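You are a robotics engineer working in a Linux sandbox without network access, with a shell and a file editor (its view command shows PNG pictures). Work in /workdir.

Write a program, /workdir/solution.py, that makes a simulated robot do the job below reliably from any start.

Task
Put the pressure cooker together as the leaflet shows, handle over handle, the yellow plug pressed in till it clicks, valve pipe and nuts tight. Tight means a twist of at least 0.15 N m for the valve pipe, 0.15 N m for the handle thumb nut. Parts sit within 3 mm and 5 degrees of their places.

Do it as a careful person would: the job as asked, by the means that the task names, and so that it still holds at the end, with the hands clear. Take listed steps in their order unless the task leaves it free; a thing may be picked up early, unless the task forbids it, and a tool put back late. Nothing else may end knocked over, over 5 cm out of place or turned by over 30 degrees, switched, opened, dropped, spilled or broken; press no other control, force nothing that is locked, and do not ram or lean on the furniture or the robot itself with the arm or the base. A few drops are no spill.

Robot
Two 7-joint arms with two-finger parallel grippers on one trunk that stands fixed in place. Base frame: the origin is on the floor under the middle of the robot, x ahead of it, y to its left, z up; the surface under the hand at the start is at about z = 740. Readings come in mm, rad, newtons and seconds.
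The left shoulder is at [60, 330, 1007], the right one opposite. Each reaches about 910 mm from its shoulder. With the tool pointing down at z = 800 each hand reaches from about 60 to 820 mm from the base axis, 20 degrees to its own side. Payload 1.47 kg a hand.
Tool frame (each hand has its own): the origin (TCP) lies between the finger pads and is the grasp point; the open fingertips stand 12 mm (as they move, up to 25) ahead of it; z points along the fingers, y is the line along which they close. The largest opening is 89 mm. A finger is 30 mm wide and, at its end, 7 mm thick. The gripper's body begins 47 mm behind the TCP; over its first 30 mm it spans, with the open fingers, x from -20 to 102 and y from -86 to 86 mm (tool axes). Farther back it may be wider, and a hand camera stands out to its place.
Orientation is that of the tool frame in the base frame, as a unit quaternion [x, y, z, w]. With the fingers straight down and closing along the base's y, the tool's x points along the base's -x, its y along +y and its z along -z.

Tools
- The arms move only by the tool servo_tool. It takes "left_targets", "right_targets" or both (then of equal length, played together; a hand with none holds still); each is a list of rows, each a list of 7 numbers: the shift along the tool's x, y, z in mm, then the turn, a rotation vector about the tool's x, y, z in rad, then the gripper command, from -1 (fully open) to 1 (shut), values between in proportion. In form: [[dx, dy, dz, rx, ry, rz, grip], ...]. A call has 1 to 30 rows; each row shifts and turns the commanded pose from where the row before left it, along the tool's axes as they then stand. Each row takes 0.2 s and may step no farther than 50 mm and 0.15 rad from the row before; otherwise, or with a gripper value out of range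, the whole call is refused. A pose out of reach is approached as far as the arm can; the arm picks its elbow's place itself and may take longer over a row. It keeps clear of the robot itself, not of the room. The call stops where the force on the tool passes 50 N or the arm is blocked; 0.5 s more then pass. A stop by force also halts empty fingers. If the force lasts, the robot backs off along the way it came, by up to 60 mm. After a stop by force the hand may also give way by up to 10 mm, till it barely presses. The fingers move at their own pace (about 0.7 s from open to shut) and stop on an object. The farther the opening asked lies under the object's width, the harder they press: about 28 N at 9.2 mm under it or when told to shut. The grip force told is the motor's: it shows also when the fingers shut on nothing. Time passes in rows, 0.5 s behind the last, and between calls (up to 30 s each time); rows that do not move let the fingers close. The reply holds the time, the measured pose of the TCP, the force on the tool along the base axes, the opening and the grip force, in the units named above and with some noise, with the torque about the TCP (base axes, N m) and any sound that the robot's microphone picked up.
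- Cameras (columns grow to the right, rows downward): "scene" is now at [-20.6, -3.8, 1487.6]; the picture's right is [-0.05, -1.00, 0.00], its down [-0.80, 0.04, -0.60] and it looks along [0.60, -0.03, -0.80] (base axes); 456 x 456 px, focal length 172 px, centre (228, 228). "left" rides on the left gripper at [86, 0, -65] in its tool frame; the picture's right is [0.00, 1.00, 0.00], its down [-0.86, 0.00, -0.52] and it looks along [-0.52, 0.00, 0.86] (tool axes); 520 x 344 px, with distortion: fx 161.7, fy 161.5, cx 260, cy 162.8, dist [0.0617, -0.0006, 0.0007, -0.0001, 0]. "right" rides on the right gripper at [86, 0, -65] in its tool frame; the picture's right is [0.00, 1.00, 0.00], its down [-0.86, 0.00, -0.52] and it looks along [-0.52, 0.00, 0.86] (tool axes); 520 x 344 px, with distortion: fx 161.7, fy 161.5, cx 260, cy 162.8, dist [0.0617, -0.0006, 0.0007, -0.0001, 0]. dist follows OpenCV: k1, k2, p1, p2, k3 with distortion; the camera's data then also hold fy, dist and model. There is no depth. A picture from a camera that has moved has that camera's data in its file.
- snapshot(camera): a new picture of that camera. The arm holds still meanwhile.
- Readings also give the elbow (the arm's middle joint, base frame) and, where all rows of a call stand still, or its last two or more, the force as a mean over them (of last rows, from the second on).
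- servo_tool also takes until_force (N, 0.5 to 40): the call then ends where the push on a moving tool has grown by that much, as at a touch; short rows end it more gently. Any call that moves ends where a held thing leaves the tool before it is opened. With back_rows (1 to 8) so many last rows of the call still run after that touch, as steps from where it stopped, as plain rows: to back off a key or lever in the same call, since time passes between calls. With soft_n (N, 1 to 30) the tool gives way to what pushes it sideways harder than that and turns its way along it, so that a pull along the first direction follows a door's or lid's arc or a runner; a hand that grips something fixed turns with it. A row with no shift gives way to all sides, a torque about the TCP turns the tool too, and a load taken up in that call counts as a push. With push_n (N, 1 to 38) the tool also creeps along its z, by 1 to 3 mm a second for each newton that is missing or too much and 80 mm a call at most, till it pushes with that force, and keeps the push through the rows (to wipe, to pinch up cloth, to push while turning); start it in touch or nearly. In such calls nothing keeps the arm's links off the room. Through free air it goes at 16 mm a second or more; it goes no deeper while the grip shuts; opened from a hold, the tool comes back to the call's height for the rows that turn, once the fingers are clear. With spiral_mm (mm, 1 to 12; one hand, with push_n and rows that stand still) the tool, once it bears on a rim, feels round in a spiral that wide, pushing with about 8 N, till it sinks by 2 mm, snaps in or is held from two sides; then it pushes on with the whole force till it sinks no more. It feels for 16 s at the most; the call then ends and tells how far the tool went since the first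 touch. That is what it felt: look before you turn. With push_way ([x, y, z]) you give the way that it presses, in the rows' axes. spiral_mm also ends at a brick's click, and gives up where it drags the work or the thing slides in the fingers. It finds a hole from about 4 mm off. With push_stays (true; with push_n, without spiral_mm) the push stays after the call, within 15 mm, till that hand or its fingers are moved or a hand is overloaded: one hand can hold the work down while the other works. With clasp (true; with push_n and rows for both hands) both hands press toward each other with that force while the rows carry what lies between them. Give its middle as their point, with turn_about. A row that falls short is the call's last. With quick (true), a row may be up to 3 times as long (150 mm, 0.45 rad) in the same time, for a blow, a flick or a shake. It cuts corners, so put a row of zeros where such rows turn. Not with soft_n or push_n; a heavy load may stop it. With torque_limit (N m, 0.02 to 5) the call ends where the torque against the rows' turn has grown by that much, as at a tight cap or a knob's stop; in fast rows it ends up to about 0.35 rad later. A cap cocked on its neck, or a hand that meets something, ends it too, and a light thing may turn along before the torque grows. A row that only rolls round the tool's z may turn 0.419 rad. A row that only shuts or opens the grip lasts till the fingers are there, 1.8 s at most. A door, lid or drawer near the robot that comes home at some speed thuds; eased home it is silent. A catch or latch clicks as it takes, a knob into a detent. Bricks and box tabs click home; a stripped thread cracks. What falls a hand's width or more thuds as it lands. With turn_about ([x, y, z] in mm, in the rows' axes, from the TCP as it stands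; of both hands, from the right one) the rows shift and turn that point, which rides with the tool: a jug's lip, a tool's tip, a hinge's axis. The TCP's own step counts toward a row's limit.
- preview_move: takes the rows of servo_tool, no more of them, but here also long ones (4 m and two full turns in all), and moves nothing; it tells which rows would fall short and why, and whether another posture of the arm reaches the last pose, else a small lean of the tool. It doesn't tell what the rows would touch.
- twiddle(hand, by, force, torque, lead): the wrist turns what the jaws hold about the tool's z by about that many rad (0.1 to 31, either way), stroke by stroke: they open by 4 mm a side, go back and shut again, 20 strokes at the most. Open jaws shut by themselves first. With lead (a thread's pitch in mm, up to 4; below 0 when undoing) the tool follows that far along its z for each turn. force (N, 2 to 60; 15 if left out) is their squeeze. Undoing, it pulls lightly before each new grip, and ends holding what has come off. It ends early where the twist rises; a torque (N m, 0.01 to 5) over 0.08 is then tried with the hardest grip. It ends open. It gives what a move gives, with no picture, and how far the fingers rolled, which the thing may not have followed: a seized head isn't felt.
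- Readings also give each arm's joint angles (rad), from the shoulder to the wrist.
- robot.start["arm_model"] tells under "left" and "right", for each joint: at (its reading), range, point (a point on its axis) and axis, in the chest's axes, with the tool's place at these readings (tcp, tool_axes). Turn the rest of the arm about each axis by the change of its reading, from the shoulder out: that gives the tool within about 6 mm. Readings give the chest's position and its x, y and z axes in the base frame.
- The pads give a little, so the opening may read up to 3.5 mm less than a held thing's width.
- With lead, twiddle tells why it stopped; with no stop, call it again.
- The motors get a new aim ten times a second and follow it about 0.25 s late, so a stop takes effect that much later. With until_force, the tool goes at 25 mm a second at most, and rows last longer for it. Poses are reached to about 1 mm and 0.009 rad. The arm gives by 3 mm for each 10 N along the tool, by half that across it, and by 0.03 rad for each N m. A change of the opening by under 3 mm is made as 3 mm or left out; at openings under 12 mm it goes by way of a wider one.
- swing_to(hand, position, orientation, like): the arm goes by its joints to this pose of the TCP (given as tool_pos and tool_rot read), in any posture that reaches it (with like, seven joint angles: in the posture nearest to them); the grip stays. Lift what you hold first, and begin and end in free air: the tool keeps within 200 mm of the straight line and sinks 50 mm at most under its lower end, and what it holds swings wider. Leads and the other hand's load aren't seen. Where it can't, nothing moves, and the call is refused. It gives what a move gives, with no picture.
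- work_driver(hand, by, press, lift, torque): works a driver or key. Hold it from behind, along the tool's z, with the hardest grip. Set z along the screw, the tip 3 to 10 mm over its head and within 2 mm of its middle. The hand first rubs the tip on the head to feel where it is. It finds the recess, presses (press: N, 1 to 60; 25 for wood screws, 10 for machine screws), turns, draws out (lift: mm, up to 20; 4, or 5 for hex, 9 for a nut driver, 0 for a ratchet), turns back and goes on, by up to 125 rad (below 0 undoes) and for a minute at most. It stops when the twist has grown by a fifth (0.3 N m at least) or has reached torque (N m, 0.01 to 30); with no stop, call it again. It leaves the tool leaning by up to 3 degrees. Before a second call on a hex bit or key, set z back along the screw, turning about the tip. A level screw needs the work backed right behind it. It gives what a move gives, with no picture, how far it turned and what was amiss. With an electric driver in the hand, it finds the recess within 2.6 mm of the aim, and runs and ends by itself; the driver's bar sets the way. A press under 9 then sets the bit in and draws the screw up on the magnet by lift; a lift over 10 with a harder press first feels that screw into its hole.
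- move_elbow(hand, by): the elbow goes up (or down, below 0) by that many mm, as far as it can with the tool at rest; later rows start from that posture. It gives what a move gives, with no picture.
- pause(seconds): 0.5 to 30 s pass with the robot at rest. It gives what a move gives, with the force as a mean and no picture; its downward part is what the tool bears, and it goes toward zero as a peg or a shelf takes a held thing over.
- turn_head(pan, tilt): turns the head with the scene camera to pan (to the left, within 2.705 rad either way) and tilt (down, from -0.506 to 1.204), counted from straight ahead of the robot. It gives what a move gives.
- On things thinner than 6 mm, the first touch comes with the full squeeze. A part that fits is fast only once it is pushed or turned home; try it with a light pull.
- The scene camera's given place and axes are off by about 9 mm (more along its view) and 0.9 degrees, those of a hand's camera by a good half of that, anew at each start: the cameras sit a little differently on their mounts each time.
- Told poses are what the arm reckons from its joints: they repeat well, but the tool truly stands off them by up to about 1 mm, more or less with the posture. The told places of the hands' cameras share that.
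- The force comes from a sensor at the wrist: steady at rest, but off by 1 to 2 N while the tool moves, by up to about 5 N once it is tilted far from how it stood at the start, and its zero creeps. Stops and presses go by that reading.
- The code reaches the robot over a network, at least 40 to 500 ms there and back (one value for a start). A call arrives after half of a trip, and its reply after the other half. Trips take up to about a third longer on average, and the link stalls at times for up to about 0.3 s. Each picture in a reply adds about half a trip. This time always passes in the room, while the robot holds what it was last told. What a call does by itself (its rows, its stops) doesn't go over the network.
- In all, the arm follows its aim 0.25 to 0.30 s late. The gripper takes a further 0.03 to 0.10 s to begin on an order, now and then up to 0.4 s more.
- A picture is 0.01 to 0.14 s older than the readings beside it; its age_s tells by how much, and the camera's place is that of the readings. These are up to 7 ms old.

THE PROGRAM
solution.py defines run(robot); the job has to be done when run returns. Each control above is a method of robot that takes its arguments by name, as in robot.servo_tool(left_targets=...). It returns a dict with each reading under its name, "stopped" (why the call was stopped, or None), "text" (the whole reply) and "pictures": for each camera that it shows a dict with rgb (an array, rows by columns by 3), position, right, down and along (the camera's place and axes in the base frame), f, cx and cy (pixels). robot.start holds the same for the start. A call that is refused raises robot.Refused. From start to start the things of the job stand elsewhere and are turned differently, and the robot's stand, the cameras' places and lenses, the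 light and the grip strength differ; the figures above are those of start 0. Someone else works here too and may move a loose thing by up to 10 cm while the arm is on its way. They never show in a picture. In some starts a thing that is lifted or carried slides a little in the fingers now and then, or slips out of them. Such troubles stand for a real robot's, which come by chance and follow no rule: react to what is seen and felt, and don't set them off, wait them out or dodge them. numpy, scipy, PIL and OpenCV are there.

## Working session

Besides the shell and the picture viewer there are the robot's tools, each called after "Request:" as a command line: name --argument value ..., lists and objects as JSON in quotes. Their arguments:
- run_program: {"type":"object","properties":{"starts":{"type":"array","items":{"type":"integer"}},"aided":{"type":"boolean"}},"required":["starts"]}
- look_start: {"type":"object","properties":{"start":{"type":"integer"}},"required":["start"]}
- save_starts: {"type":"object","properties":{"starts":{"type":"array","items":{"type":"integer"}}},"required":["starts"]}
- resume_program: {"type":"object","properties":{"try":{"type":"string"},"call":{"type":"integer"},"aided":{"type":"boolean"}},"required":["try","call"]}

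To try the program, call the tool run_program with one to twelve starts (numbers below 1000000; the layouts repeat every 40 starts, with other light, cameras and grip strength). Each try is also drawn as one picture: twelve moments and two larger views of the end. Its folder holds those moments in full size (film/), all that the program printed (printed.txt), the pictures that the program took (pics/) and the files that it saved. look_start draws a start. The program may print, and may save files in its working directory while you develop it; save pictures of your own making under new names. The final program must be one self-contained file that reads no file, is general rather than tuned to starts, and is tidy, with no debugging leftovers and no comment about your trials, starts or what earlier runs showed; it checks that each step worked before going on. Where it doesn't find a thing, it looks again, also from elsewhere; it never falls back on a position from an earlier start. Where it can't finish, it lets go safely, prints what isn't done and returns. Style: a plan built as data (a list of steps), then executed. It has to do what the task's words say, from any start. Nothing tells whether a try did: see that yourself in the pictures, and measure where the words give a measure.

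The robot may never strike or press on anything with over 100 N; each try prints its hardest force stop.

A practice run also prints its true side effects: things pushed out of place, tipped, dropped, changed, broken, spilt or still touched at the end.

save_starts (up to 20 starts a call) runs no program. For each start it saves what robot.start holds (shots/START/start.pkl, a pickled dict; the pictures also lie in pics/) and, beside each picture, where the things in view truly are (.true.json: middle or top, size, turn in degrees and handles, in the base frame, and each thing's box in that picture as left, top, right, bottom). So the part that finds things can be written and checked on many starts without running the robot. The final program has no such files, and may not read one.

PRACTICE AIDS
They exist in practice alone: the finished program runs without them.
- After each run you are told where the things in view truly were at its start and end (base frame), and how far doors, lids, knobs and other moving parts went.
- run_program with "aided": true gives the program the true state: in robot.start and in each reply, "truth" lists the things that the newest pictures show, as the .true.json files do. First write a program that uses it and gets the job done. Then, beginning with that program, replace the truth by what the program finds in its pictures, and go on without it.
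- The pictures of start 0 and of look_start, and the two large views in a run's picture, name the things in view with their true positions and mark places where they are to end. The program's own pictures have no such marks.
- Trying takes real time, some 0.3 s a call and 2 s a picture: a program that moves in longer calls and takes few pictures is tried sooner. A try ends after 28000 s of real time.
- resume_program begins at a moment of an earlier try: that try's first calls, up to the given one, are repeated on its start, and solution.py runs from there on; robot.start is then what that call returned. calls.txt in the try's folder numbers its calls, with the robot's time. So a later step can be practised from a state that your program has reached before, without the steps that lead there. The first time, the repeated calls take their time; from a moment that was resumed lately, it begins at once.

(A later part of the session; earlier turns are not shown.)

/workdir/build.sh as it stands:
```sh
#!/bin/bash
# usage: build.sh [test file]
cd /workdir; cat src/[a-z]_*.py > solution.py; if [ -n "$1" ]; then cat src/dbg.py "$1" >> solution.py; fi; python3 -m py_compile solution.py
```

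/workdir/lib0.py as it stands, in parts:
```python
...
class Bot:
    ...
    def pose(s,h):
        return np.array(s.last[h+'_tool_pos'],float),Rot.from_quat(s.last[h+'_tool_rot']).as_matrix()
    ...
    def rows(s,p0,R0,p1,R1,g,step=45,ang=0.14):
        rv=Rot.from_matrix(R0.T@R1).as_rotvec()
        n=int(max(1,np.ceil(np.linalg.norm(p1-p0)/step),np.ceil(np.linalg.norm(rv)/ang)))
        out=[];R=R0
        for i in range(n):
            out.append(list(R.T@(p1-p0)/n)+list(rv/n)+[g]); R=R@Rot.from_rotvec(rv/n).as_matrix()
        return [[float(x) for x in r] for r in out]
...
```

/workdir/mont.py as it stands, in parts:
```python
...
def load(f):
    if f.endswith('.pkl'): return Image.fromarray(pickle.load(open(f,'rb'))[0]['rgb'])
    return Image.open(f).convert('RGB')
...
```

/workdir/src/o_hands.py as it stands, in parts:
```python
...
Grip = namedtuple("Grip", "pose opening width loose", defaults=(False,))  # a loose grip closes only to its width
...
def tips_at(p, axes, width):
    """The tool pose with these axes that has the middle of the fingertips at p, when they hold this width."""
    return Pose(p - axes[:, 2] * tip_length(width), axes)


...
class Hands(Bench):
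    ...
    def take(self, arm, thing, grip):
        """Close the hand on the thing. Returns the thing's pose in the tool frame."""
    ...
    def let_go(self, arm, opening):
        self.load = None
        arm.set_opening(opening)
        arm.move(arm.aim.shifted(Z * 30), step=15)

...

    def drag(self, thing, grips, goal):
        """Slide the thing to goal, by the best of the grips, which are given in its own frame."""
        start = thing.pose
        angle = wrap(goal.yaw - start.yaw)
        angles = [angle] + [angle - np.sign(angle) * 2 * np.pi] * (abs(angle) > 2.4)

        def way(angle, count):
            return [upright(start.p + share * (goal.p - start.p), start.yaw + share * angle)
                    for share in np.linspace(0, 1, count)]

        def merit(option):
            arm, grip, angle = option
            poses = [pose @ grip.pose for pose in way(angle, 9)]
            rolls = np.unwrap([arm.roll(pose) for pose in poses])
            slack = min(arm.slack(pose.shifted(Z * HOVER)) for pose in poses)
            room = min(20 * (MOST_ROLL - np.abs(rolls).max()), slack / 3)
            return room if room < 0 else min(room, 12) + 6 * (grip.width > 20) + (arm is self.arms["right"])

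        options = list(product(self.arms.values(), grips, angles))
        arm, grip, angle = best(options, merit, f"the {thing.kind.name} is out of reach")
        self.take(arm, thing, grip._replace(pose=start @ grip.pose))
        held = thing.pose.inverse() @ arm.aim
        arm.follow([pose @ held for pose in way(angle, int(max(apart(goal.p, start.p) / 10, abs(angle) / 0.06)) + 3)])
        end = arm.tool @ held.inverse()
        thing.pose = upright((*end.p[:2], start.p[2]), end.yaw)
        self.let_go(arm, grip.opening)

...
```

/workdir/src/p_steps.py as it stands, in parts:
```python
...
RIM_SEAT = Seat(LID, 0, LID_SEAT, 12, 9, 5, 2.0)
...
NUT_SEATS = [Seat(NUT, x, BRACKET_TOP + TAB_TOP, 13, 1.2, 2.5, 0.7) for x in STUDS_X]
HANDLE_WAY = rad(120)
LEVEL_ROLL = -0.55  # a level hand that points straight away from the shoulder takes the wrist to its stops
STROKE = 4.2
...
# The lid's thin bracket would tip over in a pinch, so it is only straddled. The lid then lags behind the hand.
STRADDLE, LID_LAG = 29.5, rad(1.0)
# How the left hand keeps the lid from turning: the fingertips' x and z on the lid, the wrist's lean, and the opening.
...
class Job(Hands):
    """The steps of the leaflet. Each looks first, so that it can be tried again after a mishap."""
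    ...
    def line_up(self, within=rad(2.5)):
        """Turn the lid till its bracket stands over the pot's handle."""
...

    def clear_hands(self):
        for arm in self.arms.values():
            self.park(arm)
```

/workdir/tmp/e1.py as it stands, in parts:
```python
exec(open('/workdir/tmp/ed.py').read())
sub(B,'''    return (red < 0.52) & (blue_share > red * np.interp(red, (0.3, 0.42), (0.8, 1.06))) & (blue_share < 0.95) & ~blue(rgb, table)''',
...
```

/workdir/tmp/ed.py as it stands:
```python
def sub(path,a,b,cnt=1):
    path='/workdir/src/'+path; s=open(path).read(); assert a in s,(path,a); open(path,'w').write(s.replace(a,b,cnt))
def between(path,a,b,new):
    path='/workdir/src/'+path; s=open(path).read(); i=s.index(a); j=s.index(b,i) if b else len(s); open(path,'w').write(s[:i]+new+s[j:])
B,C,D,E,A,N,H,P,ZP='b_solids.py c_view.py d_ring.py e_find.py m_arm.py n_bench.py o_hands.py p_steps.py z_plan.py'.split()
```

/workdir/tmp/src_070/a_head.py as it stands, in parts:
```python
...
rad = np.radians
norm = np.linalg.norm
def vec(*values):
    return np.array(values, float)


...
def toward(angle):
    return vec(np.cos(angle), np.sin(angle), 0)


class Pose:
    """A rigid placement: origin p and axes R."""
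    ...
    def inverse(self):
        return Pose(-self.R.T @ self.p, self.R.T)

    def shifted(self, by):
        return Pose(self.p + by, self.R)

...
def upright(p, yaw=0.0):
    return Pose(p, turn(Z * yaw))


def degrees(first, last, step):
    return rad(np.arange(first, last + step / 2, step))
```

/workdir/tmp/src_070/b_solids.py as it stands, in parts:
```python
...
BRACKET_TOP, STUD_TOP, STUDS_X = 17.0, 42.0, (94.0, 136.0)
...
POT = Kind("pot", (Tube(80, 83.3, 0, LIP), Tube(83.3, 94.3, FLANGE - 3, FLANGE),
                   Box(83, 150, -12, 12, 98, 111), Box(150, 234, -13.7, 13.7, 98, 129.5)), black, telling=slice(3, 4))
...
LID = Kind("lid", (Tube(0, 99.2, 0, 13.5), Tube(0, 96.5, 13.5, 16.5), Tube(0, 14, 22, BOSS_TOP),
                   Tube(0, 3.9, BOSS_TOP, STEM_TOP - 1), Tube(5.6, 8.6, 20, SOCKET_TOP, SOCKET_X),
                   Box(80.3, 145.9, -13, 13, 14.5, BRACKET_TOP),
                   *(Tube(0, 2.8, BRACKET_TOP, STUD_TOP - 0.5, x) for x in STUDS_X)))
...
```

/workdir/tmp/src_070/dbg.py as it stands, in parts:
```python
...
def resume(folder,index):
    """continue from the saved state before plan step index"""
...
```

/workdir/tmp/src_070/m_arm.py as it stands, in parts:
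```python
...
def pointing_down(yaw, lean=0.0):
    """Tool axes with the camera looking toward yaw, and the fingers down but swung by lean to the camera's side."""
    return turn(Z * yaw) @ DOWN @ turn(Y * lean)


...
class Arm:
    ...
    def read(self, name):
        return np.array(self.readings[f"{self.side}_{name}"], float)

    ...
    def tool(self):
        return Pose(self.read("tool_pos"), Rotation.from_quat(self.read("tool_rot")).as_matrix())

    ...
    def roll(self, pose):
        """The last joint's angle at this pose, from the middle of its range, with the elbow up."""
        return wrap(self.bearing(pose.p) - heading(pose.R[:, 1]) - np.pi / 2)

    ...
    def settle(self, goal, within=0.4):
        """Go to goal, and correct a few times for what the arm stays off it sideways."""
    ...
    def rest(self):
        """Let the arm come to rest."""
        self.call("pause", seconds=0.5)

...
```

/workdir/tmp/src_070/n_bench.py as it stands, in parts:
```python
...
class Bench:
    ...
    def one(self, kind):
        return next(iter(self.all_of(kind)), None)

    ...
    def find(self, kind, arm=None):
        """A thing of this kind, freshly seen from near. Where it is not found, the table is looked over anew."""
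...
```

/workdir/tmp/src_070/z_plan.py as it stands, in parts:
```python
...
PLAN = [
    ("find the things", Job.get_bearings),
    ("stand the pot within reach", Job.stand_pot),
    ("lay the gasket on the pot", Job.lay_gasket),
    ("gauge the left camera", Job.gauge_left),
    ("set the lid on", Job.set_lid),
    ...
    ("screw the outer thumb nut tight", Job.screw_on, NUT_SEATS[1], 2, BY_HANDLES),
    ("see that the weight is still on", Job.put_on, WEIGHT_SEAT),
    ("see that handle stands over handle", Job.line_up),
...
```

```bash
cd /workdir; grep -n "^POT = " -A4 src/b_solids.py; grep -n "^GASKET" -A1 src/b_solids.py; grep -n "FLANGE, \|LID_SEAT" src/b_solids.py; cat > tmp/off.py <<'E'
import pickle,glob,sys,numpy as np
def cen(t,d): 
    y=np.radians(t['yaw']); return np.array(t['centre'][:2])-d*np.array([np.cos(y),np.sin(y)])
first=True
for d in sorted(sum((glob.glob(f'runs/{p}_start*') for p in sys.argv[1:]),[])):
    fs=sorted(glob.glob(d+'/v*.pkl')); rows=[]; gas=None
    for f in fs:
        tr=pickle.load(open(f,'rb'))[1] or []
        T={t['name']:t for t in tr}
        p,l,g=T.get('small pressure cooker pot'),T.get('small pressure cooker lid'),T.get('lid gasket')
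        if first and p and l and g: print(p,l,g,sep='\n'); first=False
        if p and g and abs(g['centre'][2]-861)<2: gas=cen(g,0)-cen(p,(p['size'][0]-p['size'][1])/2)
        if p and l and abs(l['centre'][2]-877)<2:
            o=cen(l,(l['size'][0]-l['size'][1])/2)-cen(p,(p['size'][0]-p['size'][1])/2)
            rows.append(o)
    if rows:
        r=np.array(rows); print(d[5:],'gasket',None if gas is None else gas.round(1),'lid first',r[0].round(1),'last',r[-1].round(1),'|last| %.1f max %.1f'%(np.linalg.norm(r[-1]),np.linalg.norm(r,axis=1).max()))
E
python3 tmp/off.py 05? 06? 072
```

```text
208:POT = Kind("pot", (Tube(80, 83.3, 0, LIP), Tube(83.3, 94.3, FLANGE - 3, FLANGE),
209-                   Box(83, 150, -12, 12, 98, 111), Box(150, 234, -13.7, 13.7, 98, 129.5)), black, telling=slice(3, 4))
210-GASKET = Kind("gasket", (Tube(85.7, 93.4, 0, 8),))
211-LID = Kind("lid", (Tube(0, 99.2, 0, 13.5), Tube(0, 96.5, 13.5, 16.5), Tube(0, 14, 22, BOSS_TOP),
212-                   Tube(0, 3.9, BOSS_TOP, STEM_TOP - 1), Tube(5.6, 8.6, 20, SOCKET_TOP, SOCKET_X),
210:GASKET = Kind("gasket", (Tube(85.7, 93.4, 0, 8),))
211-LID = Kind("lid", (Tube(0, 99.2, 0, 13.5), Tube(0, 96.5, 13.5, 16.5), Tube(0, 14, 22, BOSS_TOP),
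138:FLANGE, LIP, LID_SEAT = 117.0, 123.0, 113.3
{'name': 'small pressure cooker pot', 'centre': [521.0, 141.0, 805.0], 'size': [330.0, 189.0, 130.0], 'yaw': 121.0, 'tilt': 0, 'foot_top_z': [740.0, 870.0]}
{'name': 'small pressure cooker lid', 'centre': [546.0, 102.0, 877.0], 'size': [246.0, 199.0, 47.0], 'yaw': 120.0, 'tilt': 0, 'foot_top_z': [853.0, 900.0]}
{'name': 'lid gasket', 'centre': [558.0, 81.0, 861.0], 'size': [187.0, 187.0, 8.0], 'yaw': -92.0, 'tilt': 0, 'foot_top_z': [857.0, 865.0]}
050_start34 gasket [0.7 0.4] lid first [0.4 1.1] last [0.4 1.1] |last| 1.2 max 1.2
051_start12 gasket [0.6 0.8] lid first [-0.6  0.1] last [-0.9 -1.1] |last| 1.5 max 2.0
051_start20 gasket [-0.4 -0.9] lid first [0.8 0.3] last [ 0.4 -2.6] |last| 2.6 max 3.3
051_start24 gasket [1.1 0.4] lid first [-0.9 -0.5] last [-0.6 -1.8] |last| 1.9 max 3.0
051_start25 gasket [-0.2 -0.3] lid first [-0.2 -0.7] last [ 0.2 -1.9] |last| 1.9 max 3.4
051_start29 gasket [-1.2  0.1] lid first [0.8 1.3] last [ 0.1 -2.5] |last| 2.5 max 3.5
051_start32 gasket [0.7 0.4] lid first [-0.5 -0.3] last [-1.2  0.3] |last| 1.2 max 2.1
051_start33 gasket [-0.3 -0.6] lid first [-0.2  0.3] last [-0.2 -0.7] |last| 0.7 max 0.7
051_start34 gasket [ 0.2 -0.1] lid first [-2.2  0.3] last [-0.9 -2.4] |last| 2.6 max 2.6
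051_start37 gasket [ 0.2 -0.1] lid first [0.5 0.7] last [ 0.1 -1.4] |last| 1.4 max 2.3
051_start38 gasket [-0.3 -0.6] lid first [-2.5 -2.3] last [ 1.5 -1.3] |last| 2.0 max 3.4
051_start39 gasket [0.3 0.4] lid first [-0.8 -0.1] last [-1.1 -2.1] |last| 2.3 max 2.7
051_start5 gasket [-0.  -0.2] lid first [-0.1 -0.1] last [-0.7 -2.3] |last| 2.4 max 2.9
055_start37 gasket [ 0.2 -0.1] lid first [ 0.1 -1.4] last [ 0.1 -1.4] |last| 1.4 max 1.4
056_start11 gasket [-1.1 -0.8] lid first [-0.5 -0.3] last [-1.4 -1.7] |last| 2.2 max 3.0
056_start12 gasket [-0.4 -0.6] lid first [ 1.5 -1.3] last [-2.6 -1.3] |last| 2.9 max 3.1
056_start13 gasket [-0.  -0.2] lid first [-2.6  1.1] last [-0.7 -2.3] |last| 2.4 max 3.3
056_start2 gasket [-0.2 -0.3] lid first [-2.4  0.5] last [ 3.6 -0.7] |last| 3.6 max 3.6
056_start20 gasket [ 0.6 -0.9] lid first [0.2 1. ] last [ 0.4 -2.6] |last| 2.6 max 3.6
056_start22 gasket [-0.   0.8] lid first [-0.3  0.9] last [ 0.7 -2.1] |last| 2.2 max 3.4
056_start31 gasket [-0.4  1.4] lid first [0.5 0.7] last [0.4 0.6] |last| 0.7 max 2.9
056_start32 gasket [0.1 0.4] lid first [0.5 0.7] last [ 0.4 -0.8] |last| 0.9 max 1.9
056_start33 gasket [-1.3 -0.6] lid first [-1.5 -0.3] last [-3.6  0.1] |last| 3.6 max 3.6
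056_start36 gasket [0.2 0. ] lid first [0.9 1.9] last [-0.5 -3.3] |last| 3.3 max 3.3
056_start38 gasket [-0.8 -1. ] lid first [-0.5  1.7] last [-0.8  2.1] |last| 2.2 max 2.7
056_start5 gasket [0.1 0.4] lid first [ 0.5 -0.3] last [-0.6 -1.8] |last| 1.9 max 3.0
057_start38 gasket [-0.1  1.2] lid first [0.8 0.3] last [-1.4  1.3] |last| 1.9 max 2.3
058_start110 gasket [0.2 0. ] lid first [ 0.9 -0.1] last [-0.5 -2.3] |last| 2.4 max 3.5
058_start115 gasket [0.8 1.1] lid first [-0.8  0.1] last [ 0.5 -2.3] |last| 2.4 max 2.4
058_start80 gasket [ 0.2 -0.1] lid first [0.5 0.7] last [ 1.5 -0.2] |last| 1.5 max 2.9
058_start81 gasket [0.8 0.7] lid first [0.5 0.7] last [ 1.2 -1.9] |last| 2.2 max 3.3
058_start82 gasket [-0.   0.8] lid first [-0.5  1.7] last [-0.3  0.9] |last| 0.9 max 2.2
058_start83 gasket [-0.2 -0.3] lid first [-1.5  0.7] last [ 0.2 -2.9] |last| 2.9 max 2.9
058_start86 gasket [0.1 0.4] lid first [-0.5  1.7] last [0.4 0.2] |last| 0.5 max 2.5
058_start88 gasket [0.9 0.2] lid first [0.4 1.1] last [-0.1 -2.5] |last| 2.5 max 3.3
058_start89 gasket [0.1 1.4] lid first [-0.5  0.7] last [-0.6 -1.8] |last| 1.9 max 2.2
058_start90 gasket [-0.   0.8] lid first [-0.5  0.7] last [-0.3 -0.1] |last| 0.4 max 1.6
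058_start94 gasket [-1.4  0.8] lid first [-2.6  0. ] last [-2.3 -1.4] |last| 2.6 max 3.2
059_start101 gasket [-0.1 -0.8] lid first [0.2 1.1] last [-1.1  0.5] |last| 1.2 max 2.5
059_start103 gasket [-0.4  0.4] lid first [-0.2  1.3] last [-0.2 -2.3] |last| 2.3 max 3.0
059_start113 gasket [ 1.2 -0.1] lid first [ 0.5 -0.3] last [ 0.1 -2.4] |last| 2.4 max 2.8
059_start116 gasket [-0.5 -0.1] lid first [ 0.5 -0.3] last [-1.7  2.1] |last| 2.7 max 3.5
059_start84 gasket [ 0.1 -0.6] lid first [-0.5  0.7] last [ 0.8 -2.6] |last| 2.7 max 2.8
059_start87 gasket [-0.2  0.7] lid first [-0.4  0.3] last [0.9 1.9] |last| 2.1 max 3.2
059_start91 gasket [0.3 0.4] lid first [ 0.9 -0.1] last [-0.1  1.9] |last| 1.9 max 2.1
059_start95 gasket [-1.2 -0.3] lid first [0.5 0.7] last [-0.8  0.1] |last| 0.8 max 1.5
059_start96 gasket [-0.2  0.7] lid first [-0.5 -0.3] last [-0.1 -2.1] |last| 2.1 max 3.7
059_start97 gasket [-0.3 -0.6] lid first [1.1 0.5] last [ 0.8 -2.7] |last| 2.8 max 3.4
059_start98 gasket [-0.1 -0.8] lid first [-0.8 -0.9] last [-1.1 -2.5] |last| 2.7 max 2.8
059_start99 gasket [ 0.6 -0.2] lid first [-1.2 -1.7] last [-0.9 -2.1] |last| 2.3 max 4.0
060_start87 gasket [0.9 1.2] lid first [1.9 1.5] last [1.9 1.5] |last| 2.4 max 2.4
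062_start115 gasket [-0.4 -0.2] lid first [ 0.5 -0.3] last [ 0.4 -0.6] |last| 0.7 max 1.5
062_start116 gasket [-0.3 -1.6] lid first [-1.6 -0.9] last [-2.6 -0.9] |last| 2.7 max 3.3
062_start13 gasket [0.7 1.4] lid first [-0.5  0.7] last [-0.6  0.1] |last| 0.6 max 1.3
062_start20 gasket [-0.4 -0.2] lid first [-0.6  0.1] last [-0.6 -2.6] |last| 2.6 max 2.6
062_start24 gasket [ 0.7 -0.6] lid first [-0.5 -0.3] last [-0.9 -0.1] |last| 0.9 max 1.2
062_start37 gasket [1.8 1.1] lid first [-0.9  0.5] last [1.1 2.5] |last| 2.8 max 2.8
062_start87 gasket [-0.2  1.1] lid first [0.2 2.1] last [-0.9  0.5] |last| 1.0 max 2.1
062_start91 gasket [-0.2  0.7] lid first [-0.4  0.3] last [-1.1  1.9] |last| 2.2 max 2.2
063_start20 gasket [-0.3 -0.6] lid first [-0.6  0.1] last [-0.6  0.1] |last| 0.6 max 0.6
068_start116 gasket [-1.  -0.2] lid first [-0.6  1.1] last [-2.7  0.7] |last| 2.8 max 3.2
068_start132 gasket [0.7 0.4] lid first [ 0.8 -1.7] last [-0.2 -2.7] |last| 2.7 max 3.0
068_start138 gasket [-0.1  0.2] lid first [0.1 0.5] last [-0.1 -2.5] |last| 2.5 max 3.2
068_start141 gasket [0.2 0.9] lid first [-0.8  1.1] last [-0.9 -1.4] |last| 1.6 max 2.6
068_start20 gasket [-0.2 -0.9] lid first [ 0.7 -1.1] last [-0.9 -2.5] |last| 2.6 max 3.2
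068_start87 gasket [-1.2 -0.3] lid first [-0.9  0.5] last [-1.1 -3.1] |last| 3.3 max 3.3
069_start20 gasket [-0.1 -0.8] lid first [-0.9 -2.5] last [ 0.9 -2.5] |last| 2.7 max 2.9
072_start87 gasket [-0.3  0.4] lid first [-1.6 -1.9] last [-1.6 -1.9] |last| 2.5 max 3.5
```

```bash
cd /workdir; python3 - <<'E'
import pickle,glob,numpy as np
def cen(t,d): 
    y=np.radians(t['yaw']); return np.array(t['centre'][:2])-d*np.array([np.cos(y),np.sin(y)])
last=None; out=[]
for f in sorted(glob.glob('runs/072_start87/v*.pkl')):
    T={t['name']:t for t in pickle.load(open(f,'rb'))[1]}
    p,l,w=T.get('small pressure cooker pot'),T.get('small pressure cooker lid'),T.get('valve pipe')
    if p and l and w:
        k=(tuple(p['centre']),p['yaw'],tuple(l['centre']),l['yaw'],tuple(w['centre']))
        if k!=last:
            c=(cen(l,23.4)+cen(w,0))/2; o=c-cen(p,70.3); t=np.array([-np.sin(np.radians(l['yaw'])),np.cos(np.radians(l['yaw']))])
            print(k,o.round(1),round(o@t,1)); out.append(o@t)
        last=k
out=np.array(out); print(out[out>0].mean(),out[out<0].mean())
E
```

```text
((522.0, 39.0, 805.0), 121.0, (545.0, -3.0, 877.0), 120.0, (557.0, -23.0, 907.0)) [-1.4 -1.9] 2.1
((521.0, 39.0, 805.0), 121.0, (543.0, -3.0, 877.0), 124.0, (556.0, -23.0, 907.0)) [-1.2 -1.4] 1.8
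((521.0, 39.0, 805.0), 121.0, (547.0, -1.0, 877.0), 121.0, (559.0, -21.0, 907.0)) [1.8 0.2] -1.7
((521.0, 39.0, 805.0), 121.0, (549.0, 0.0, 877.0), 117.0, (559.0, -21.0, 907.0)) [2.1 0.3] -2.0
((521.0, 39.0, 805.0), 121.0, (545.0, -2.0, 877.0), 120.0, (557.0, -22.0, 907.0)) [-0.4 -0.9] 0.7
((521.0, 39.0, 805.0), 121.0, (541.0, -4.0, 877.0), 131.0, (557.0, -22.0, 907.0)) [-0.5 -0.6] 0.8
((521.0, 39.0, 805.0), 121.0, (548.0, 0.0, 877.0), 122.0, (560.0, -20.0, 907.0)) [3.  1.3] -3.2
((521.0, 40.0, 805.0), 121.0, (551.0, 2.0, 877.0), 110.0, (559.0, -20.0, 907.0)) [1.8 0.3] -1.8
((521.0, 40.0, 805.0), 121.0, (544.0, -2.0, 877.0), 120.0, (555.0, -22.0, 907.0)) [-1.9 -1.9] 2.5
((521.0, 40.0, 805.0), 121.0, (543.0, -2.0, 877.0), 122.0, (555.0, -22.0, 907.0)) [-2.  -1.7] 2.6
((521.0, 40.0, 805.0), 121.0, (545.0, -1.0, 877.0), 120.0, (557.0, -21.0, 907.0)) [-0.4 -0.9] 0.7
((520.0, 40.0, 805.0), 121.0, (538.0, -8.0, 877.0), 143.0, (556.0, -22.0, 907.0)) [ 0.1 -1.8] 1.3
((521.0, 40.0, 805.0), 121.0, (547.0, 0.0, 877.0), 122.0, (559.0, -19.0, 907.0)) [2.  0.8] -2.1
((521.0, 40.0, 805.0), 121.0, (555.0, 3.0, 877.0), 98.0, (559.0, -20.0, 907.0)) [1.4 0.2] -1.4
((520.0, 40.0, 805.0), 121.0, (543.0, -1.0, 877.0), 120.0, (555.0, -21.0, 907.0)) [-1.4 -0.9] 1.6
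((520.0, 40.0, 805.0), 121.0, (541.0, -2.0, 877.0), 127.0, (555.0, -21.0, 907.0)) [-1.2 -0.6] 1.3
((520.0, 40.0, 805.0), 121.0, (546.0, 1.0, 877.0), 122.0, (559.0, -18.0, 907.0)) [2.5 1.8] -3.1
((520.0, 41.0, 805.0), 121.0, (548.0, 2.0, 877.0), 115.0, (558.0, -19.0, 907.0)) [1.7 0.2] -1.6
((520.0, 41.0, 805.0), 121.0, (543.0, -1.0, 877.0), 120.0, (555.0, -21.0, 907.0)) [-1.4 -1.9] 2.1
1.6026297009086115 -2.1274717358641597
```

```bash
cd /workdir; python3 - <<'E'
import pickle,glob,numpy as np
rng=np.random.default_rng(0); N=4000
def samp(t,d):
    y=np.radians(t['yaw']+rng.uniform(-.5,.5,N)); return np.array(t['centre'][:2])+rng.uniform(-.5,.5,(N,2))-d*np.c_[np.cos(y),np.sin(y)]
res=[]
for d in sorted(glob.glob('runs/05[1689]_start*')+glob.glob('runs/06[28]_start*')+['runs/072_start87']):
    seen=set()
    for f in sorted(glob.glob(d+'/v*.pkl')):
        T={t['name']:t for t in pickle.load(open(f,'rb'))[1] or []}
        p,l,w=T.get('small pressure cooker pot'),T.get('small pressure cooker lid'),T.get('valve pipe')
        if p and l and w and w['centre'][2]==907 and l['tilt']==0:
            k=(tuple(p['centre']),p['yaw'],tuple(l['centre']),l['yaw'],tuple(w['centre']))
            if k in seen: continue
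            seen.add(k); c=samp(l,23.4); ok=(np.abs(c-w['centre'][:2])<.55).all(1)
            if ok.sum()>20:
                r=np.linalg.norm(c-samp(p,70.3),axis=1)[ok]; res.append((np.percentile(r,1),r.mean(),r.std(),d))
res.sort(reverse=True); print(len(res)); [print(np.round(r[:3],2),r[3]) for r in res[:8]]
print(np.histogram([r[1] for r in res],np.arange(0,4.1,.25)))
E
```

```text
605
[2.84 4.06 0.53] runs/059_start99
[2.72 3.41 0.36] runs/056_start20
[2.62 3.47 0.41] runs/059_start96
[2.58 3.39 0.38] runs/051_start29
[2.58 3.41 0.37] runs/051_start29
[2.51 3.47 0.45] runs/059_start97
[2.51 3.28 0.36] runs/056_start5
[2.49 3.31 0.39] runs/056_start36
(array([ 0,  0, 33, 45, 36, 61, 57, 68, 65, 85, 66, 51, 21, 16,  0,  0]), array([0.  , 0.25, 0.5 , 0.75, 1.  , 1.25, 1.5 , 1.75, 2.  , 2.25, 2.5 ,
       2.75, 3.  , 3.25, 3.5 , 3.75, 4.  ]))
```

```bash
cd /workdir; grep -n "def track" -A22 src/n_bench.py; python3 - <<'E'
exec(open('tmp/ed.py').read())
sub(P,"STRADDLE, LID_LAG = 29.5, rad(1.0)","STRADDLE, LID_LAG = 29.5, rad(1.7)")
sub(H,'''    def drag(self, thing, grips, goal):
        """Slide the thing to goal, by the best of the grips, which are given in its own frame."""''','''    def drag(self, thing, grips, goal, *beyond):
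        """Slide the thing to goal and to the points beyond, by the best of the grips. Both are in its own frame."""''')
sub(H,'''        end = arm.tool @ held.inverse()
''','''        for point in beyond:
            arm.settle(goal @ Pose(point) @ held, 0.6)
        end = arm.tool @ held.inverse()
''')
sub(P,'''    def clear_hands(self):''','''    def centre_lid(self):
        """Draw the lid by its handle till it tows the pot, then push it back to the middle of its play."""
        self.line_up()
        lid, tips = self.one(LID), vec(168, 0, BRACKET_TOP + 4)
        grips = [Grip(tips_at(tips, pointing_down(yaw), 27), 46, 27) for yaw in (0, np.pi)]
        self.drag(lid, grips, upright(lid.pose.p, self.one(POT).pose.yaw), X * 6, X * 12, X * (12 - RIM_SEAT.play))

    def clear_hands(self):''')
sub(ZP,'''    ("see that the weight is still on"''','''    ("centre the lid on the pot", Job.centre_lid),
    ("see that the weight is still on"''')
E
grep -n " 1360.7 s" runs/068_start87/calls.txt; cat > tmp/x_st.py <<'E'
resume('068_start87',17)
def stress(job):
    grips = [Grip(tips_at(vec(122, 0, 10), pointing_down(yaw), STRADDLE), 46, STRADDLE, True) for yaw in (0, np.pi)]
    def cen(t,d):
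        y=np.radians(t['yaw']); return np.array(t['centre'][:2])-d*np.array([np.cos(y),np.sin(y)])
    def truth():
        t={x['name']:x for x in STATE['truth']}
        p,l,w=t.get('small pressure cooker pot'),t.get('small pressure cooker lid'),t.get('valve weight')
        if not (p and l and w): return None
        o=(cen(l,23.4)+cen(w,0))/2-cen(p,70.3); u=toward(rad(p['yaw']))[:2]
        return f"pot {p['yaw']:.0f} lid {l['yaw']:.0f} t{l['tilt']:.0f} along {o@u:.1f} across {u[0]*o[1]-u[1]*o[0]:.1f}"
    for a in (0,6,-6,3,-3,0,10,-10,4,-4):
        lid=job.find(LID,job.arms['right'])
        if a: job.drag(lid,grips,upright(lid.pose.p,lid.pose.yaw+rad(a)))
        job.find(LID,job.arms['right']); b=truth(); t0=job.arms['left'].readings['t']
        job.centre_lid(); job.line_up()
        print(a,'|',b,'->',truth(),'seen off',round(np.degrees(job.one(POT).pose.yaw-job.one(LID).pose.yaw),1),'s',round(job.arms['left'].readings['t']-t0))
PLAN[:]=[("stress",stress),PLAN[-1]]
E
./build.sh tmp/x_st.py
```

```text
199:    def track(self, view, thing, all_round=False):
200-        """Correct the thing's pose from a close view; with all_round, that of a pot or lid which may have been moved.
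201-
202-        Returns how far it stands or is turned from where it was thought to be; endlessly far if it does not show.
203-        """
204-        covers, pivot = self.covers(thing) * (LID not in self.fitted), X * 158 * (thing.kind is HANDLE)
205-        if thing.kind is GASKET:
206-            pose, misfit = fit_ring([view], thing.pose, False)
207-            shows = misfit < 0.6
208-        elif all_round:
209-            pose = thing.pose
210-            for span, step in ((108, 3), (4, 1)):
211-                pose = search(view, on_axis(thing.solids), [pose], span, step, covers, 250)[0]
212-            pose, score = spot_turn(view, thing, pose, covers, 0.06)
213-            pose, share = fit([view], thing.solids, pose, LEVEL_TURNED, covers=covers)
214-            shows = share > 0.42 and score > 0.1
215-        else:
216-            turned = [thing.pose @ upright(pivot, yaw) @ Pose(-pivot) for yaw in degrees(-8, 8, 2)]
217-            pose = search(view, thing.solids, turned, 7.5, 1.25, covers, 250)[0]
218-            pose, share = fit([view], thing.solids, pose, LEVEL_TURNED, covers=covers, pivot=pivot)
219-            shows = share > 0.35
220-        if not shows:
221-            return np.inf
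879:879 1360.7 s servo_tool
```

Request:
resume_program --try "068_start87" --call 882 --aided true

```text
start 87: the program ran to its end; ended at 1979 s after 500 calls; force stops 0; side effects: none; picture: runs/073_start87/film.png
truly, at the start (base frame, mm): small pressure cooker pot middle [674.0, -9.0, 805.0], turned -15.0 degrees; lid gasket middle [715.0, -335.0, 756.0], turned -90.0 degrees; small pressure cooker lid middle [694.0, 282.0, 767.0], turned 179.0 degrees; valve washer middle [740.0, -300.0, 753.0], turned -90.0 degrees; valve weight middle [675.0, -335.0, 757.0], turned -90.0 degrees; lid handle middle [542.0, 284.0, 753.0], turned -91.0 degrees; safety plug middle [561.0, -358.0, 752.0], turned -177.0 degrees; valve pipe middle [825.0, -194.0, 751.0], turned -154.0 degrees; handle thumb nut middle [534.0, -183.0, 748.0], turned 26.0 degrees; handle thumb nut middle [560.0, -395.0, 752.0], turned -90.0 degrees
truly, at the end (base frame, mm): small pressure cooker pot middle [504.0, 137.0, 805.0], turned 104.0 degrees; small pressure cooker lid middle [515.0, 91.0, 876.0], turned 104.0 degrees; valve weight middle [521.0, 69.0, 919.0], turned -105.0 degrees; lid handle middle [483.0, 221.0, 879.0], turned 104.0 degrees; handle thumb nut middle [488.0, 200.0, 890.0], turned -117.0 degrees; handle thumb nut middle [498.0, 159.0, 890.0], turned -56.0 degrees; beige tray middle [665.0, -335.0, 746.0], turned -90.0 degrees; brown tray middle [667.0, 283.0, 746.0], turned -91.0 degrees
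0 | pot 119 lid 118 t0 along -2.2 across 1.9 -> pot 118 lid 118 t0 along -0.7 across -0.8 seen off 0.4 s 32
6 | pot 119 lid 122 t0 along -0.1 across 1.7 -> pot 118 lid 118 t0 along -0.7 across -0.8 seen off 0.8 s 49
-6 | pot 114 lid 113 t0 along -0.1 across -2.7 -> pot 114 lid 114 t0 along -2.7 across -1.2 seen off 0.6 s 34
3 | pot 114 lid 115 t0 along -2.3 across -0.5 -> pot 115 lid 116 t0 along 0.9 across 0.2 seen off -1.1 s 30
-3 | pot 113 lid 114 t0 along 0.7 across -2.2 -> pot 114 lid 114 t0 along -0.8 across -2.0 seen off 0.7 s 33
0 | pot 114 lid 114 t0 along -0.8 across -2.0 -> pot 114 lid 114 t0 along -0.4 across -2.2 seen off 0.7 s 34
10 | pot 114 lid 122 t0 along -0.5 across 0.6 -> pot 111 lid 112 t0 along 0.6 across -2.0 seen off -0.4 s 53
-10 | pot 105 lid 102 t0 along -0.1 across -2.3 -> pot 105 lid 103 t0 along -1.0 across -1.7 seen off 2.3 s 37
4 | pot 106 lid 105 t0 along -0.3 across 1.5 -> pot 106 lid 105 t0 along 0.5 across 0.7 seen off 0.8 s 40
-4 | pot 104 lid 102 t0 along 0.3 across -2.1 -> pot 104 lid 104 t0 along -0.1 across 0.2 seen off 0.7 s 65
The pressure cooker is put together.
```

```bash
cd /workdir; sed -n 121,142p src/b_solids.py; python3 - <<'E'
exec(open('tmp/ed.py').read())
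between(P,'    def centre_lid','    def clear_hands','''    def centre_lid(self):
        """Take the lid's weight at its boss. Along each axis, slide it till it tows the pot, and back by its play."""
        self.line_up()
        lid, far, back = self.one(LID), 3 * LID_PLAY, 2 * LID_PLAY
        grips = [Grip(tips_at(Z * 26, pointing_down(yaw), 27.9), 56, 27.9) for yaw in (0, np.pi)]
        way = [vec(x, -y, 1.2) for x, y in ((0, 0), (far, 0), (back, 0), (back, far), (back, back))]
        self.drag(lid, grips, upright(lid.pose.p, self.one(POT).pose.yaw), *way)

''')
sub(P,'''HANDLE_WAY = rad(120)
''','''LID_PLAY = 2.4
HANDLE_WAY = rad(120)
''')
E
./build.sh tmp/x_st.py
```

```text
def hand_solids(opening, margin=0.0):
    """Boxes round the gripper's body and each finger's pad, carrier and links, in the tool frame."""
    half, tip, wide = round(opening) / 2, tip_length(round(opening)), FINGER + margin
    boxes = [Box(-22, 30, -86, 86, -105, -47 + margin)]
    for side in (-1, 1):
        boxes += [Box(-wide, wide, *sorted(side * (half + vec(0.5, 7.5 + margin))), -50, tip),
                  Box(-9 - margin, 9 + margin, *sorted(side * (half + vec(2, 13.5 + margin))), -50, tip - 6),
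                  Box(-wide - 3, wide + 5, *sorted(side * (half + vec(2, 45))), -50, tip - 33)]
    return tuple(boxes)


# ---------------------------------------------------------------- the things
# Each has its origin under its middle. Pot, lid and handle have theirs on the
# cooker's axis, with x along the handles.

TABLE = 740.0
TRAY_FLOOR, TRAY_RIM, STAND = 4.0, 12.0, 8.0
FLANGE, LIP, LID_SEAT = 117.0, 123.0, 113.3
BOSS_TOP, STEM_TOP = 35.6, 47.0
SOCKET_X, SOCKET_TOP = -50.0, 29.3
BRACKET_TOP, STUD_TOP, STUDS_X = 17.0, 42.0, (94.0, 136.0)
TAB_TOP = 12.0
```

Request:
resume_program --try "068_start87" --call 882 --aided true

```text
start 87: the program ran to its end; ended at 1971 s after 519 calls; force stops 0; side effects: none; picture: runs/074_start87/film.png
truly, at the start (base frame, mm): small pressure cooker pot middle [674.0, -9.0, 805.0], turned -15.0 degrees; lid gasket middle [715.0, -335.0, 756.0], turned -90.0 degrees; small pressure cooker lid middle [694.0, 282.0, 767.0], turned 179.0 degrees; valve washer middle [740.0, -300.0, 753.0], turned -90.0 degrees; valve weight middle [675.0, -335.0, 757.0], turned -90.0 degrees; lid handle middle [542.0, 284.0, 753.0], turned -91.0 degrees; safety plug middle [561.0, -358.0, 752.0], turned -177.0 degrees; valve pipe middle [825.0, -194.0, 751.0], turned -154.0 degrees; handle thumb nut middle [534.0, -183.0, 748.0], turned 26.0 degrees; handle thumb nut middle [560.0, -395.0, 752.0], turned -90.0 degrees
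truly, at the end (base frame, mm): small pressure cooker pot middle [546.0, 101.0, 805.0], turned 118.0 degrees; small pressure cooker lid middle [566.0, 60.0, 876.0], turned 117.0 degrees; valve weight middle [577.0, 39.0, 919.0], turned -92.0 degrees; lid handle middle [505.0, 180.0, 879.0], turned 117.0 degrees; beige tray middle [665.0, -335.0, 746.0], turned -90.0 degrees; brown tray middle [667.0, 283.0, 746.0], turned -91.0 degrees
0 | pot 119 lid 118 t0 along -2.2 across 1.9 -> pot 119 lid 118 t0 along 2.4 across -1.2 seen off 1.4 s 30
6 | pot 120 lid 122 t0 along 0.8 across 2.4 -> pot 118 lid 117 t0 along 2.5 across 1.2 seen off 0.7 s 52
-6 | pot 116 lid 112 t0 along 1.6 across -0.9 -> pot 116 lid 115 t0 along 2.3 across -0.1 seen off 0.7 s 51
3 | pot 116 lid 117 t0 along 2.2 across 0.6 -> pot 117 lid 117 t0 along 1.6 across 2.7 seen off -1.0 s 37
-3 | pot 117 lid 115 t0 along 1.6 across 2.0 -> pot 117 lid 115 t0 along 3.2 across 0.6 seen off 1.4 s 33
0 | pot 117 lid 115 t0 along 3.2 across 0.6 -> pot 117 lid 116 t0 along 2.7 across -0.5 seen off 0.9 s 32
10 | pot 120 lid 124 t0 along 0.3 across 1.1 -> pot 119 lid 118 t0 along 1.6 across 1.5 seen off 0.8 s 54
-10 | pot 115 lid 110 t0 along 0.6 across -1.7 -> pot 118 lid 116 t0 along 1.4 across 1.4 seen off 1.1 s 55
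4 | pot 119 lid 119 t0 along 1.6 across 2.4 -> pot 119 lid 119 t0 along 2.4 across -0.3 seen off -0.1 s 32
-4 | pot 117 lid 116 t0 along 2.7 across -1.6 -> pot 118 lid 117 t0 along 1.2 across 1.9 seen off 0.8 s 33
The pressure cooker is put together.
```

```bash
cd /workdir; cat > tmp/x_st2.py <<'E'
resume('068_start87',17)
def stress(job):
    arm=job.arms['right']
    def cen(t,d):
        y=np.radians(t['yaw']); return np.array(t['centre'][:2])-d*np.array([np.cos(y),np.sin(y)])
    def truth():
        t={x['name']:x for x in job.arms['right'].robot.snapshot(camera='scene')['truth']}
        p,l=t.get('small pressure cooker pot'),t.get('small pressure cooker lid')
        if not (p and l): return list(t)
        R=P0.R[:2,:2].T
        return f"pot {R@(cen(p,70.3)-P0.p[:2])} y{p['yaw']:.0f} lid {R@(cen(l,23.4)-P0.p[:2])} y{l['yaw']:.0f} t{l['tilt']:.0f} {l['foot_top_z']}"
    lid=job.find(LID,arm); P0=lid.pose
    grip=min([Grip(lid.pose@tips_at(Z * 26, pointing_down(yaw), 27.9), 56, 27.9) for yaw in (0, np.pi)],key=lambda g:abs(arm.roll(g.pose)))
    job.take(arm,lid,grip); T0=arm.tool; arm.rest()
    print('held',arm.opening,arm.read('force'),truth())
    for q in [(0,0,1.2),(8,0,1.2),(6,0,1.2),(4,0,1.2),(2,0,1.2),(0,0,1.2),(0,0,2.5),(8,0,2.5),(10,0,2.5),(8,0,2.5),(6,0,2.5),(4,0,2.5),(4,0,0)]:
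        arm.settle(T0.shifted(P0.R@vec(*q)),0.6); arm.rest()
        print(q,P0.R.T@(arm.tool.p-T0.p),'F',P0.R.T@arm.read('force'),truth())
    job.let_go(arm,56)
PLAN[:]=[("stress",stress),PLAN[-1]]
E
./build.sh tmp/x_st2.py
```

```text
(no output)
```

Request:
resume_program --try "068_start87" --call 882 --aided true

```text
start 87: the program ran to its end; ended at 1422 s after 70 calls; force stops 0; side effects: none; picture: runs/075_start87/film.png
truly, at the start (base frame, mm): small pressure cooker pot middle [674.0, -9.0, 805.0], turned -15.0 degrees; lid gasket middle [715.0, -335.0, 756.0], turned -90.0 degrees; small pressure cooker lid middle [694.0, 282.0, 767.0], turned 179.0 degrees; valve washer middle [740.0, -300.0, 753.0], turned -90.0 degrees; valve weight middle [675.0, -335.0, 757.0], turned -90.0 degrees; lid handle middle [542.0, 284.0, 753.0], turned -91.0 degrees; safety plug middle [561.0, -358.0, 752.0], turned -177.0 degrees; valve pipe middle [825.0, -194.0, 751.0], turned -154.0 degrees; handle thumb nut middle [534.0, -183.0, 748.0], turned 26.0 degrees; handle thumb nut middle [560.0, -395.0, 752.0], turned -90.0 degrees
truly, at the end (base frame, mm): small pressure cooker pot middle [521.0, 39.0, 805.0], turned 118.0 degrees; small pressure cooker lid middle [542.0, -2.0, 876.0], turned 118.0 degrees; valve weight middle [553.0, -23.0, 919.0], turned -91.0 degrees; lid handle middle [478.0, 117.0, 879.0], turned 118.0 degrees; beige tray middle [665.0, -335.0, 746.0], turned -90.0 degrees; brown tray middle [667.0, 283.0, 746.0], turned -91.0 degrees
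held 28.1 [-0.9 -2.   0.3] pot [ 2.7 -1.3] y119 lid [ 0.8 -0.2] y118 t0 [853.0, 900.0]
(0, 0, 1.2) [0. 0. 0.] F [-1.1 -0.1 -3. ] pot [ 2.7 -1.3] y119 lid [ 0.8 -0.2] y118 t0 [853.0, 900.0]
(8, 0, 1.2) [8.5 0.4 1.8] F [-3.6  0.2 -1.3] pot [ 4.9 -1.4] y119 lid [8.9 0. ] y118 t1 [851.0, 904.0]
(6, 0, 1.2) [5.5 0.1 0.5] F [-1.9 -0.3 -3.5] pot [ 3.6 -1.8] y119 lid [5.8 0.6] y118 t0 [853.0, 901.0]
(4, 0, 1.2) [3.2 0.1 0.1] F [-1.4 -0.4 -4.1] pot [ 3.6 -1.8] y119 lid [3.5 0.6] y118 t0 [853.0, 900.0]
(2, 0, 1.2) [ 1.5 -0.4  0.7] F [-1.1  0.1 -5.1] pot [ 3.6 -1.8] y119 lid [2.2 0.2] y118 t0 [853.0, 902.0]
(0, 0, 1.2) [ 0.2 -0.3  0.5] F [ 1.6 -0.2 -5.2] pot [ 3.6 -1.8] y119 lid [ 0.8 -0.2] y118 t0 [853.0, 901.0]
(0, 0, 2.5) [ 0.1 -0.2  2.3] F [-0.  -0.1 -5.8] pot [ 2.7 -0.1] y118 lid [ 0.8 -0.2] y118 t1 [854.0, 904.0]
(8, 0, 2.5) [ 8.2 -0.1  3.1] F [-3.1 -0.9 -3.2] pot [ 3.6 -0.5] y118 lid [8.9 0. ] y118 t1 [852.0, 906.0]
(10, 0, 2.5) [ 9.7 -0.4  4.1] F [-3.6 -0.3 -2.2] pot [ 4.9 -1.4] y119 lid [10.2  0. ] y119 t2 [852.0, 907.0]
(8, 0, 2.5) [7.5 0.3 2.7] F [-2.5 -1.5 -2. ] pot [ 4.  -0.9] y119 lid [8.  0.5] y118 t1 [853.0, 905.0]
(6, 0, 2.5) [ 5.6 -0.4  1.9] F [-1.   0.3 -5.1] pot [ 3.6 -0.5] y118 lid [6.6 0.1] y118 t1 [853.0, 903.0]
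(4, 0, 2.5) [3.8 0.5 2.4] F [-1.   0.1 -5. ] pot [ 3.6 -0.5] y118 lid [4.4 0.2] y118 t1 [854.0, 904.0]
(4, 0, 0) [4. 0. 0.] F [-1.2  0.1 -3.6] pot [ 3.6 -0.5] y118 lid [4.4 0.2] y118 t0 [853.0, 900.0]
The pressure cooker is put together.
```

```bash
cd /workdir; python3 - <<'E'
exec(open('tmp/ed.py').read())
sub(P,"way = [vec(x, -y, 1.2) for x, y in ((0, 0), (far, 0),","way = [vec(-x, -y, 0.8) for x, y in ((back, 0), (far, 0),")
sub(P,"(back, 0), (back, far), (back, back))]","(back, 0), (back, back), (back, far), (back, back))]")
E
grep -n "way = \[vec" src/p_steps.py; ./build.sh tmp/x_st.py
```

```text
437:        way = [vec(-x, -y, 0.8) for x, y in ((back, 0), (far, 0), (back, 0), (back, back), (back, far), (back, back))]
```

Request:
resume_program --try "068_start87" --call 882 --aided true

```text
start 87: the program ran to its end; ended at 2079 s after 611 calls; force stops 0; side effects: none; picture: runs/076_start87/film.png
truly, at the start (base frame, mm): small pressure cooker pot middle [674.0, -9.0, 805.0], turned -15.0 degrees; lid gasket middle [715.0, -335.0, 756.0], turned -90.0 degrees; small pressure cooker lid middle [694.0, 282.0, 767.0], turned 179.0 degrees; valve washer middle [740.0, -300.0, 753.0], turned -90.0 degrees; valve weight middle [675.0, -335.0, 757.0], turned -90.0 degrees; lid handle middle [542.0, 284.0, 753.0], turned -91.0 degrees; safety plug middle [561.0, -358.0, 752.0], turned -177.0 degrees; valve pipe middle [825.0, -194.0, 751.0], turned -154.0 degrees; handle thumb nut middle [534.0, -183.0, 748.0], turned 26.0 degrees; handle thumb nut middle [560.0, -395.0, 752.0], turned -90.0 degrees
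truly, at the end (base frame, mm): small pressure cooker pot middle [565.0, 15.0, 805.0], turned 129.0 degrees; small pressure cooker lid middle [595.0, -20.0, 876.0], turned 129.0 degrees; valve weight middle [609.0, -38.0, 919.0], turned -81.0 degrees; lid handle middle [510.0, 84.0, 879.0], turned 129.0 degrees; beige tray middle [665.0, -335.0, 746.0], turned -90.0 degrees; brown tray middle [667.0, 283.0, 746.0], turned -91.0 degrees
0 | pot 119 lid 118 t0 along -2.2 across 1.9 -> pot 121 lid 118 t0 along 1.0 across 0.8 seen off 2.3 s 41
6 | pot 123 lid 123 t0 along 1.1 across 3.3 -> pot 123 lid 122 t0 along 0.9 across -0.5 seen off 0.8 s 36
-6 | pot 121 lid 116 t0 along 0.6 across -1.4 -> pot 124 lid 123 t0 along 1.3 across 2.0 seen off -0.4 s 74
3 | pot 124 lid 125 t0 along 1.2 across 2.3 -> pot 125 lid 123 t0 along 1.6 across 0.0 seen off 1.8 s 37
-3 | pot 124 lid 121 t0 along 1.7 across -1.4 -> pot 126 lid 124 t0 along 0.9 across -1.6 seen off 2.0 s 57
0 | pot 126 lid 124 t0 along 0.9 across -1.6 -> pot 129 lid 128 t0 along 1.5 across 2.7 seen off 0.2 s 57
10 | pot 133 lid 137 t0 along -0.2 across 1.4 -> pot 133 lid 131 t0 along 1.3 across -0.2 seen off 1.8 s 58
-10 | pot 126 lid 122 t0 along 0.1 across -2.4 -> pot 128 lid 126 t0 along 0.7 across -0.6 seen off 2.2 s 57
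4 | pot 129 lid 128 t0 along 0.8 across 2.0 -> pot 131 lid 129 t0 along 2.3 across -0.3 seen off 1.8 s 35
-4 | pot 129 lid 126 t0 along 1.3 across -1.9 -> pot 129 lid 129 t0 along 1.1 across -1.1 seen off 0.7 s 62
The pressure cooker is put together.
```

```bash
cd /workdir; python3 - <<'E'
exec(open('tmp/ed.py').read())
between(P,'    def centre_lid','    def clear_hands','')
sub(P,'LID_PLAY = 2.4\n','')
sub(ZP,'''    ("centre the lid on the pot", Job.centre_lid),
''','')
sub(H,'''    def drag(self, thing, grips, goal, *beyond):
        """Slide the thing to goal and to the points beyond, by the best of the grips. Both are in its own frame."""''','''    def drag(self, thing, grips, goal):
        """Slide the thing to goal, by the best of the grips, which are given in its own frame."""''')
sub(H,'''        for point in beyond:
            arm.settle(goal @ Pose(point) @ held, 0.6)
''','')
E
diff -r tmp/src_070 src; cat > tmp/x_st.py <<'E'
resume('068_start87',17)
def stress(job):
    def cen(t,d):
        y=np.radians(t['yaw']); return np.array(t['centre'][:2])-d*np.array([np.cos(y),np.sin(y)])
    def truth():
        t={x['name']:x for x in STATE['truth']}
        p,l,w=t.get('small pressure cooker pot'),t.get('small pressure cooker lid'),t.get('valve weight')
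        if not (p and l and w): return None
        o=(cen(l,23.4)+cen(w,0))/2-cen(p,70.3)
        return f"pot {p['yaw']:.0f} lid {l['yaw']:.0f} t{l['tilt']:.0f} off {norm(o):.1f}"
    for loose,lift in ((True,0),(False,0),(False,1.5)):
      w=29.5 if loose else 27.6
      grips = [Grip(tips_at(vec(122, 0, 10), pointing_down(yaw), w), 46, w, loose) for yaw in (0, np.pi)]
      for a in (10,-10,-10,10):
        lid=job.find(LID,job.arms['right']); b=truth()
        job.drag(lid,grips,upright(lid.pose.p+Z*lift,lid.pose.yaw+rad(a)))
        job.find(LID,job.arms['right'])
        print(loose,lift,a,'|',b,'->',truth())
PLAN[:]=[("stress",stress),PLAN[-1]]
E
./build.sh tmp/x_st.py
```

```text
diff -r tmp/src_070/o_hands.py src/o_hands.py
12c12
< Grip = namedtuple("Grip", "pose opening width")
---
> Grip = namedtuple("Grip", "pose opening width loose", defaults=(False,))  # a loose grip closes only to its width
119c119
<         arm.set_opening(0)
---
>         arm.set_opening(grip.width if grip.loose else 0)
diff -r tmp/src_070/p_steps.py src/p_steps.py
19a20,21
> # The lid's thin bracket would tip over in a pinch, so it is only straddled. The lid then lags behind the hand.
> STRADDLE, LID_LAG = 29.5, rad(1.7)
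21,22c23
< # The thin bracket is only straddled, since it would creep in a pinch and lift the lid.
< BY_BRACKET, BY_HANDLES = (125, 5, rad(20), 29.5), (218, -3, rad(35), 0)
---
> BY_BRACKET, BY_HANDLES = (125, 5, rad(20), STRADDLE), (218, -3, rad(35), 0)
177c178
<         grips = [Grip(tips_at(vec(122, 0, 10), pointing_down(yaw), 26), 46, 26) for yaw in (0, np.pi)]
---
>         grips = [Grip(tips_at(vec(122, 0, 10), pointing_down(yaw), STRADDLE), 46, STRADDLE, True) for yaw in (0, np.pi)]
180,181c181,182
<             yaw = self.find_pot_handle(arm)
<             if abs(wrap(yaw - lid.pose.yaw)) < within:
---
>             off = wrap(self.find_pot_handle(arm) - lid.pose.yaw)
>             if abs(off) < within:
183c184
<             self.drag(lid, grips, upright(lid.pose.p, yaw))
---
>             self.drag(lid, grips, upright(lid.pose.p, lid.pose.yaw + off + np.sign(off) * LID_LAG))
```

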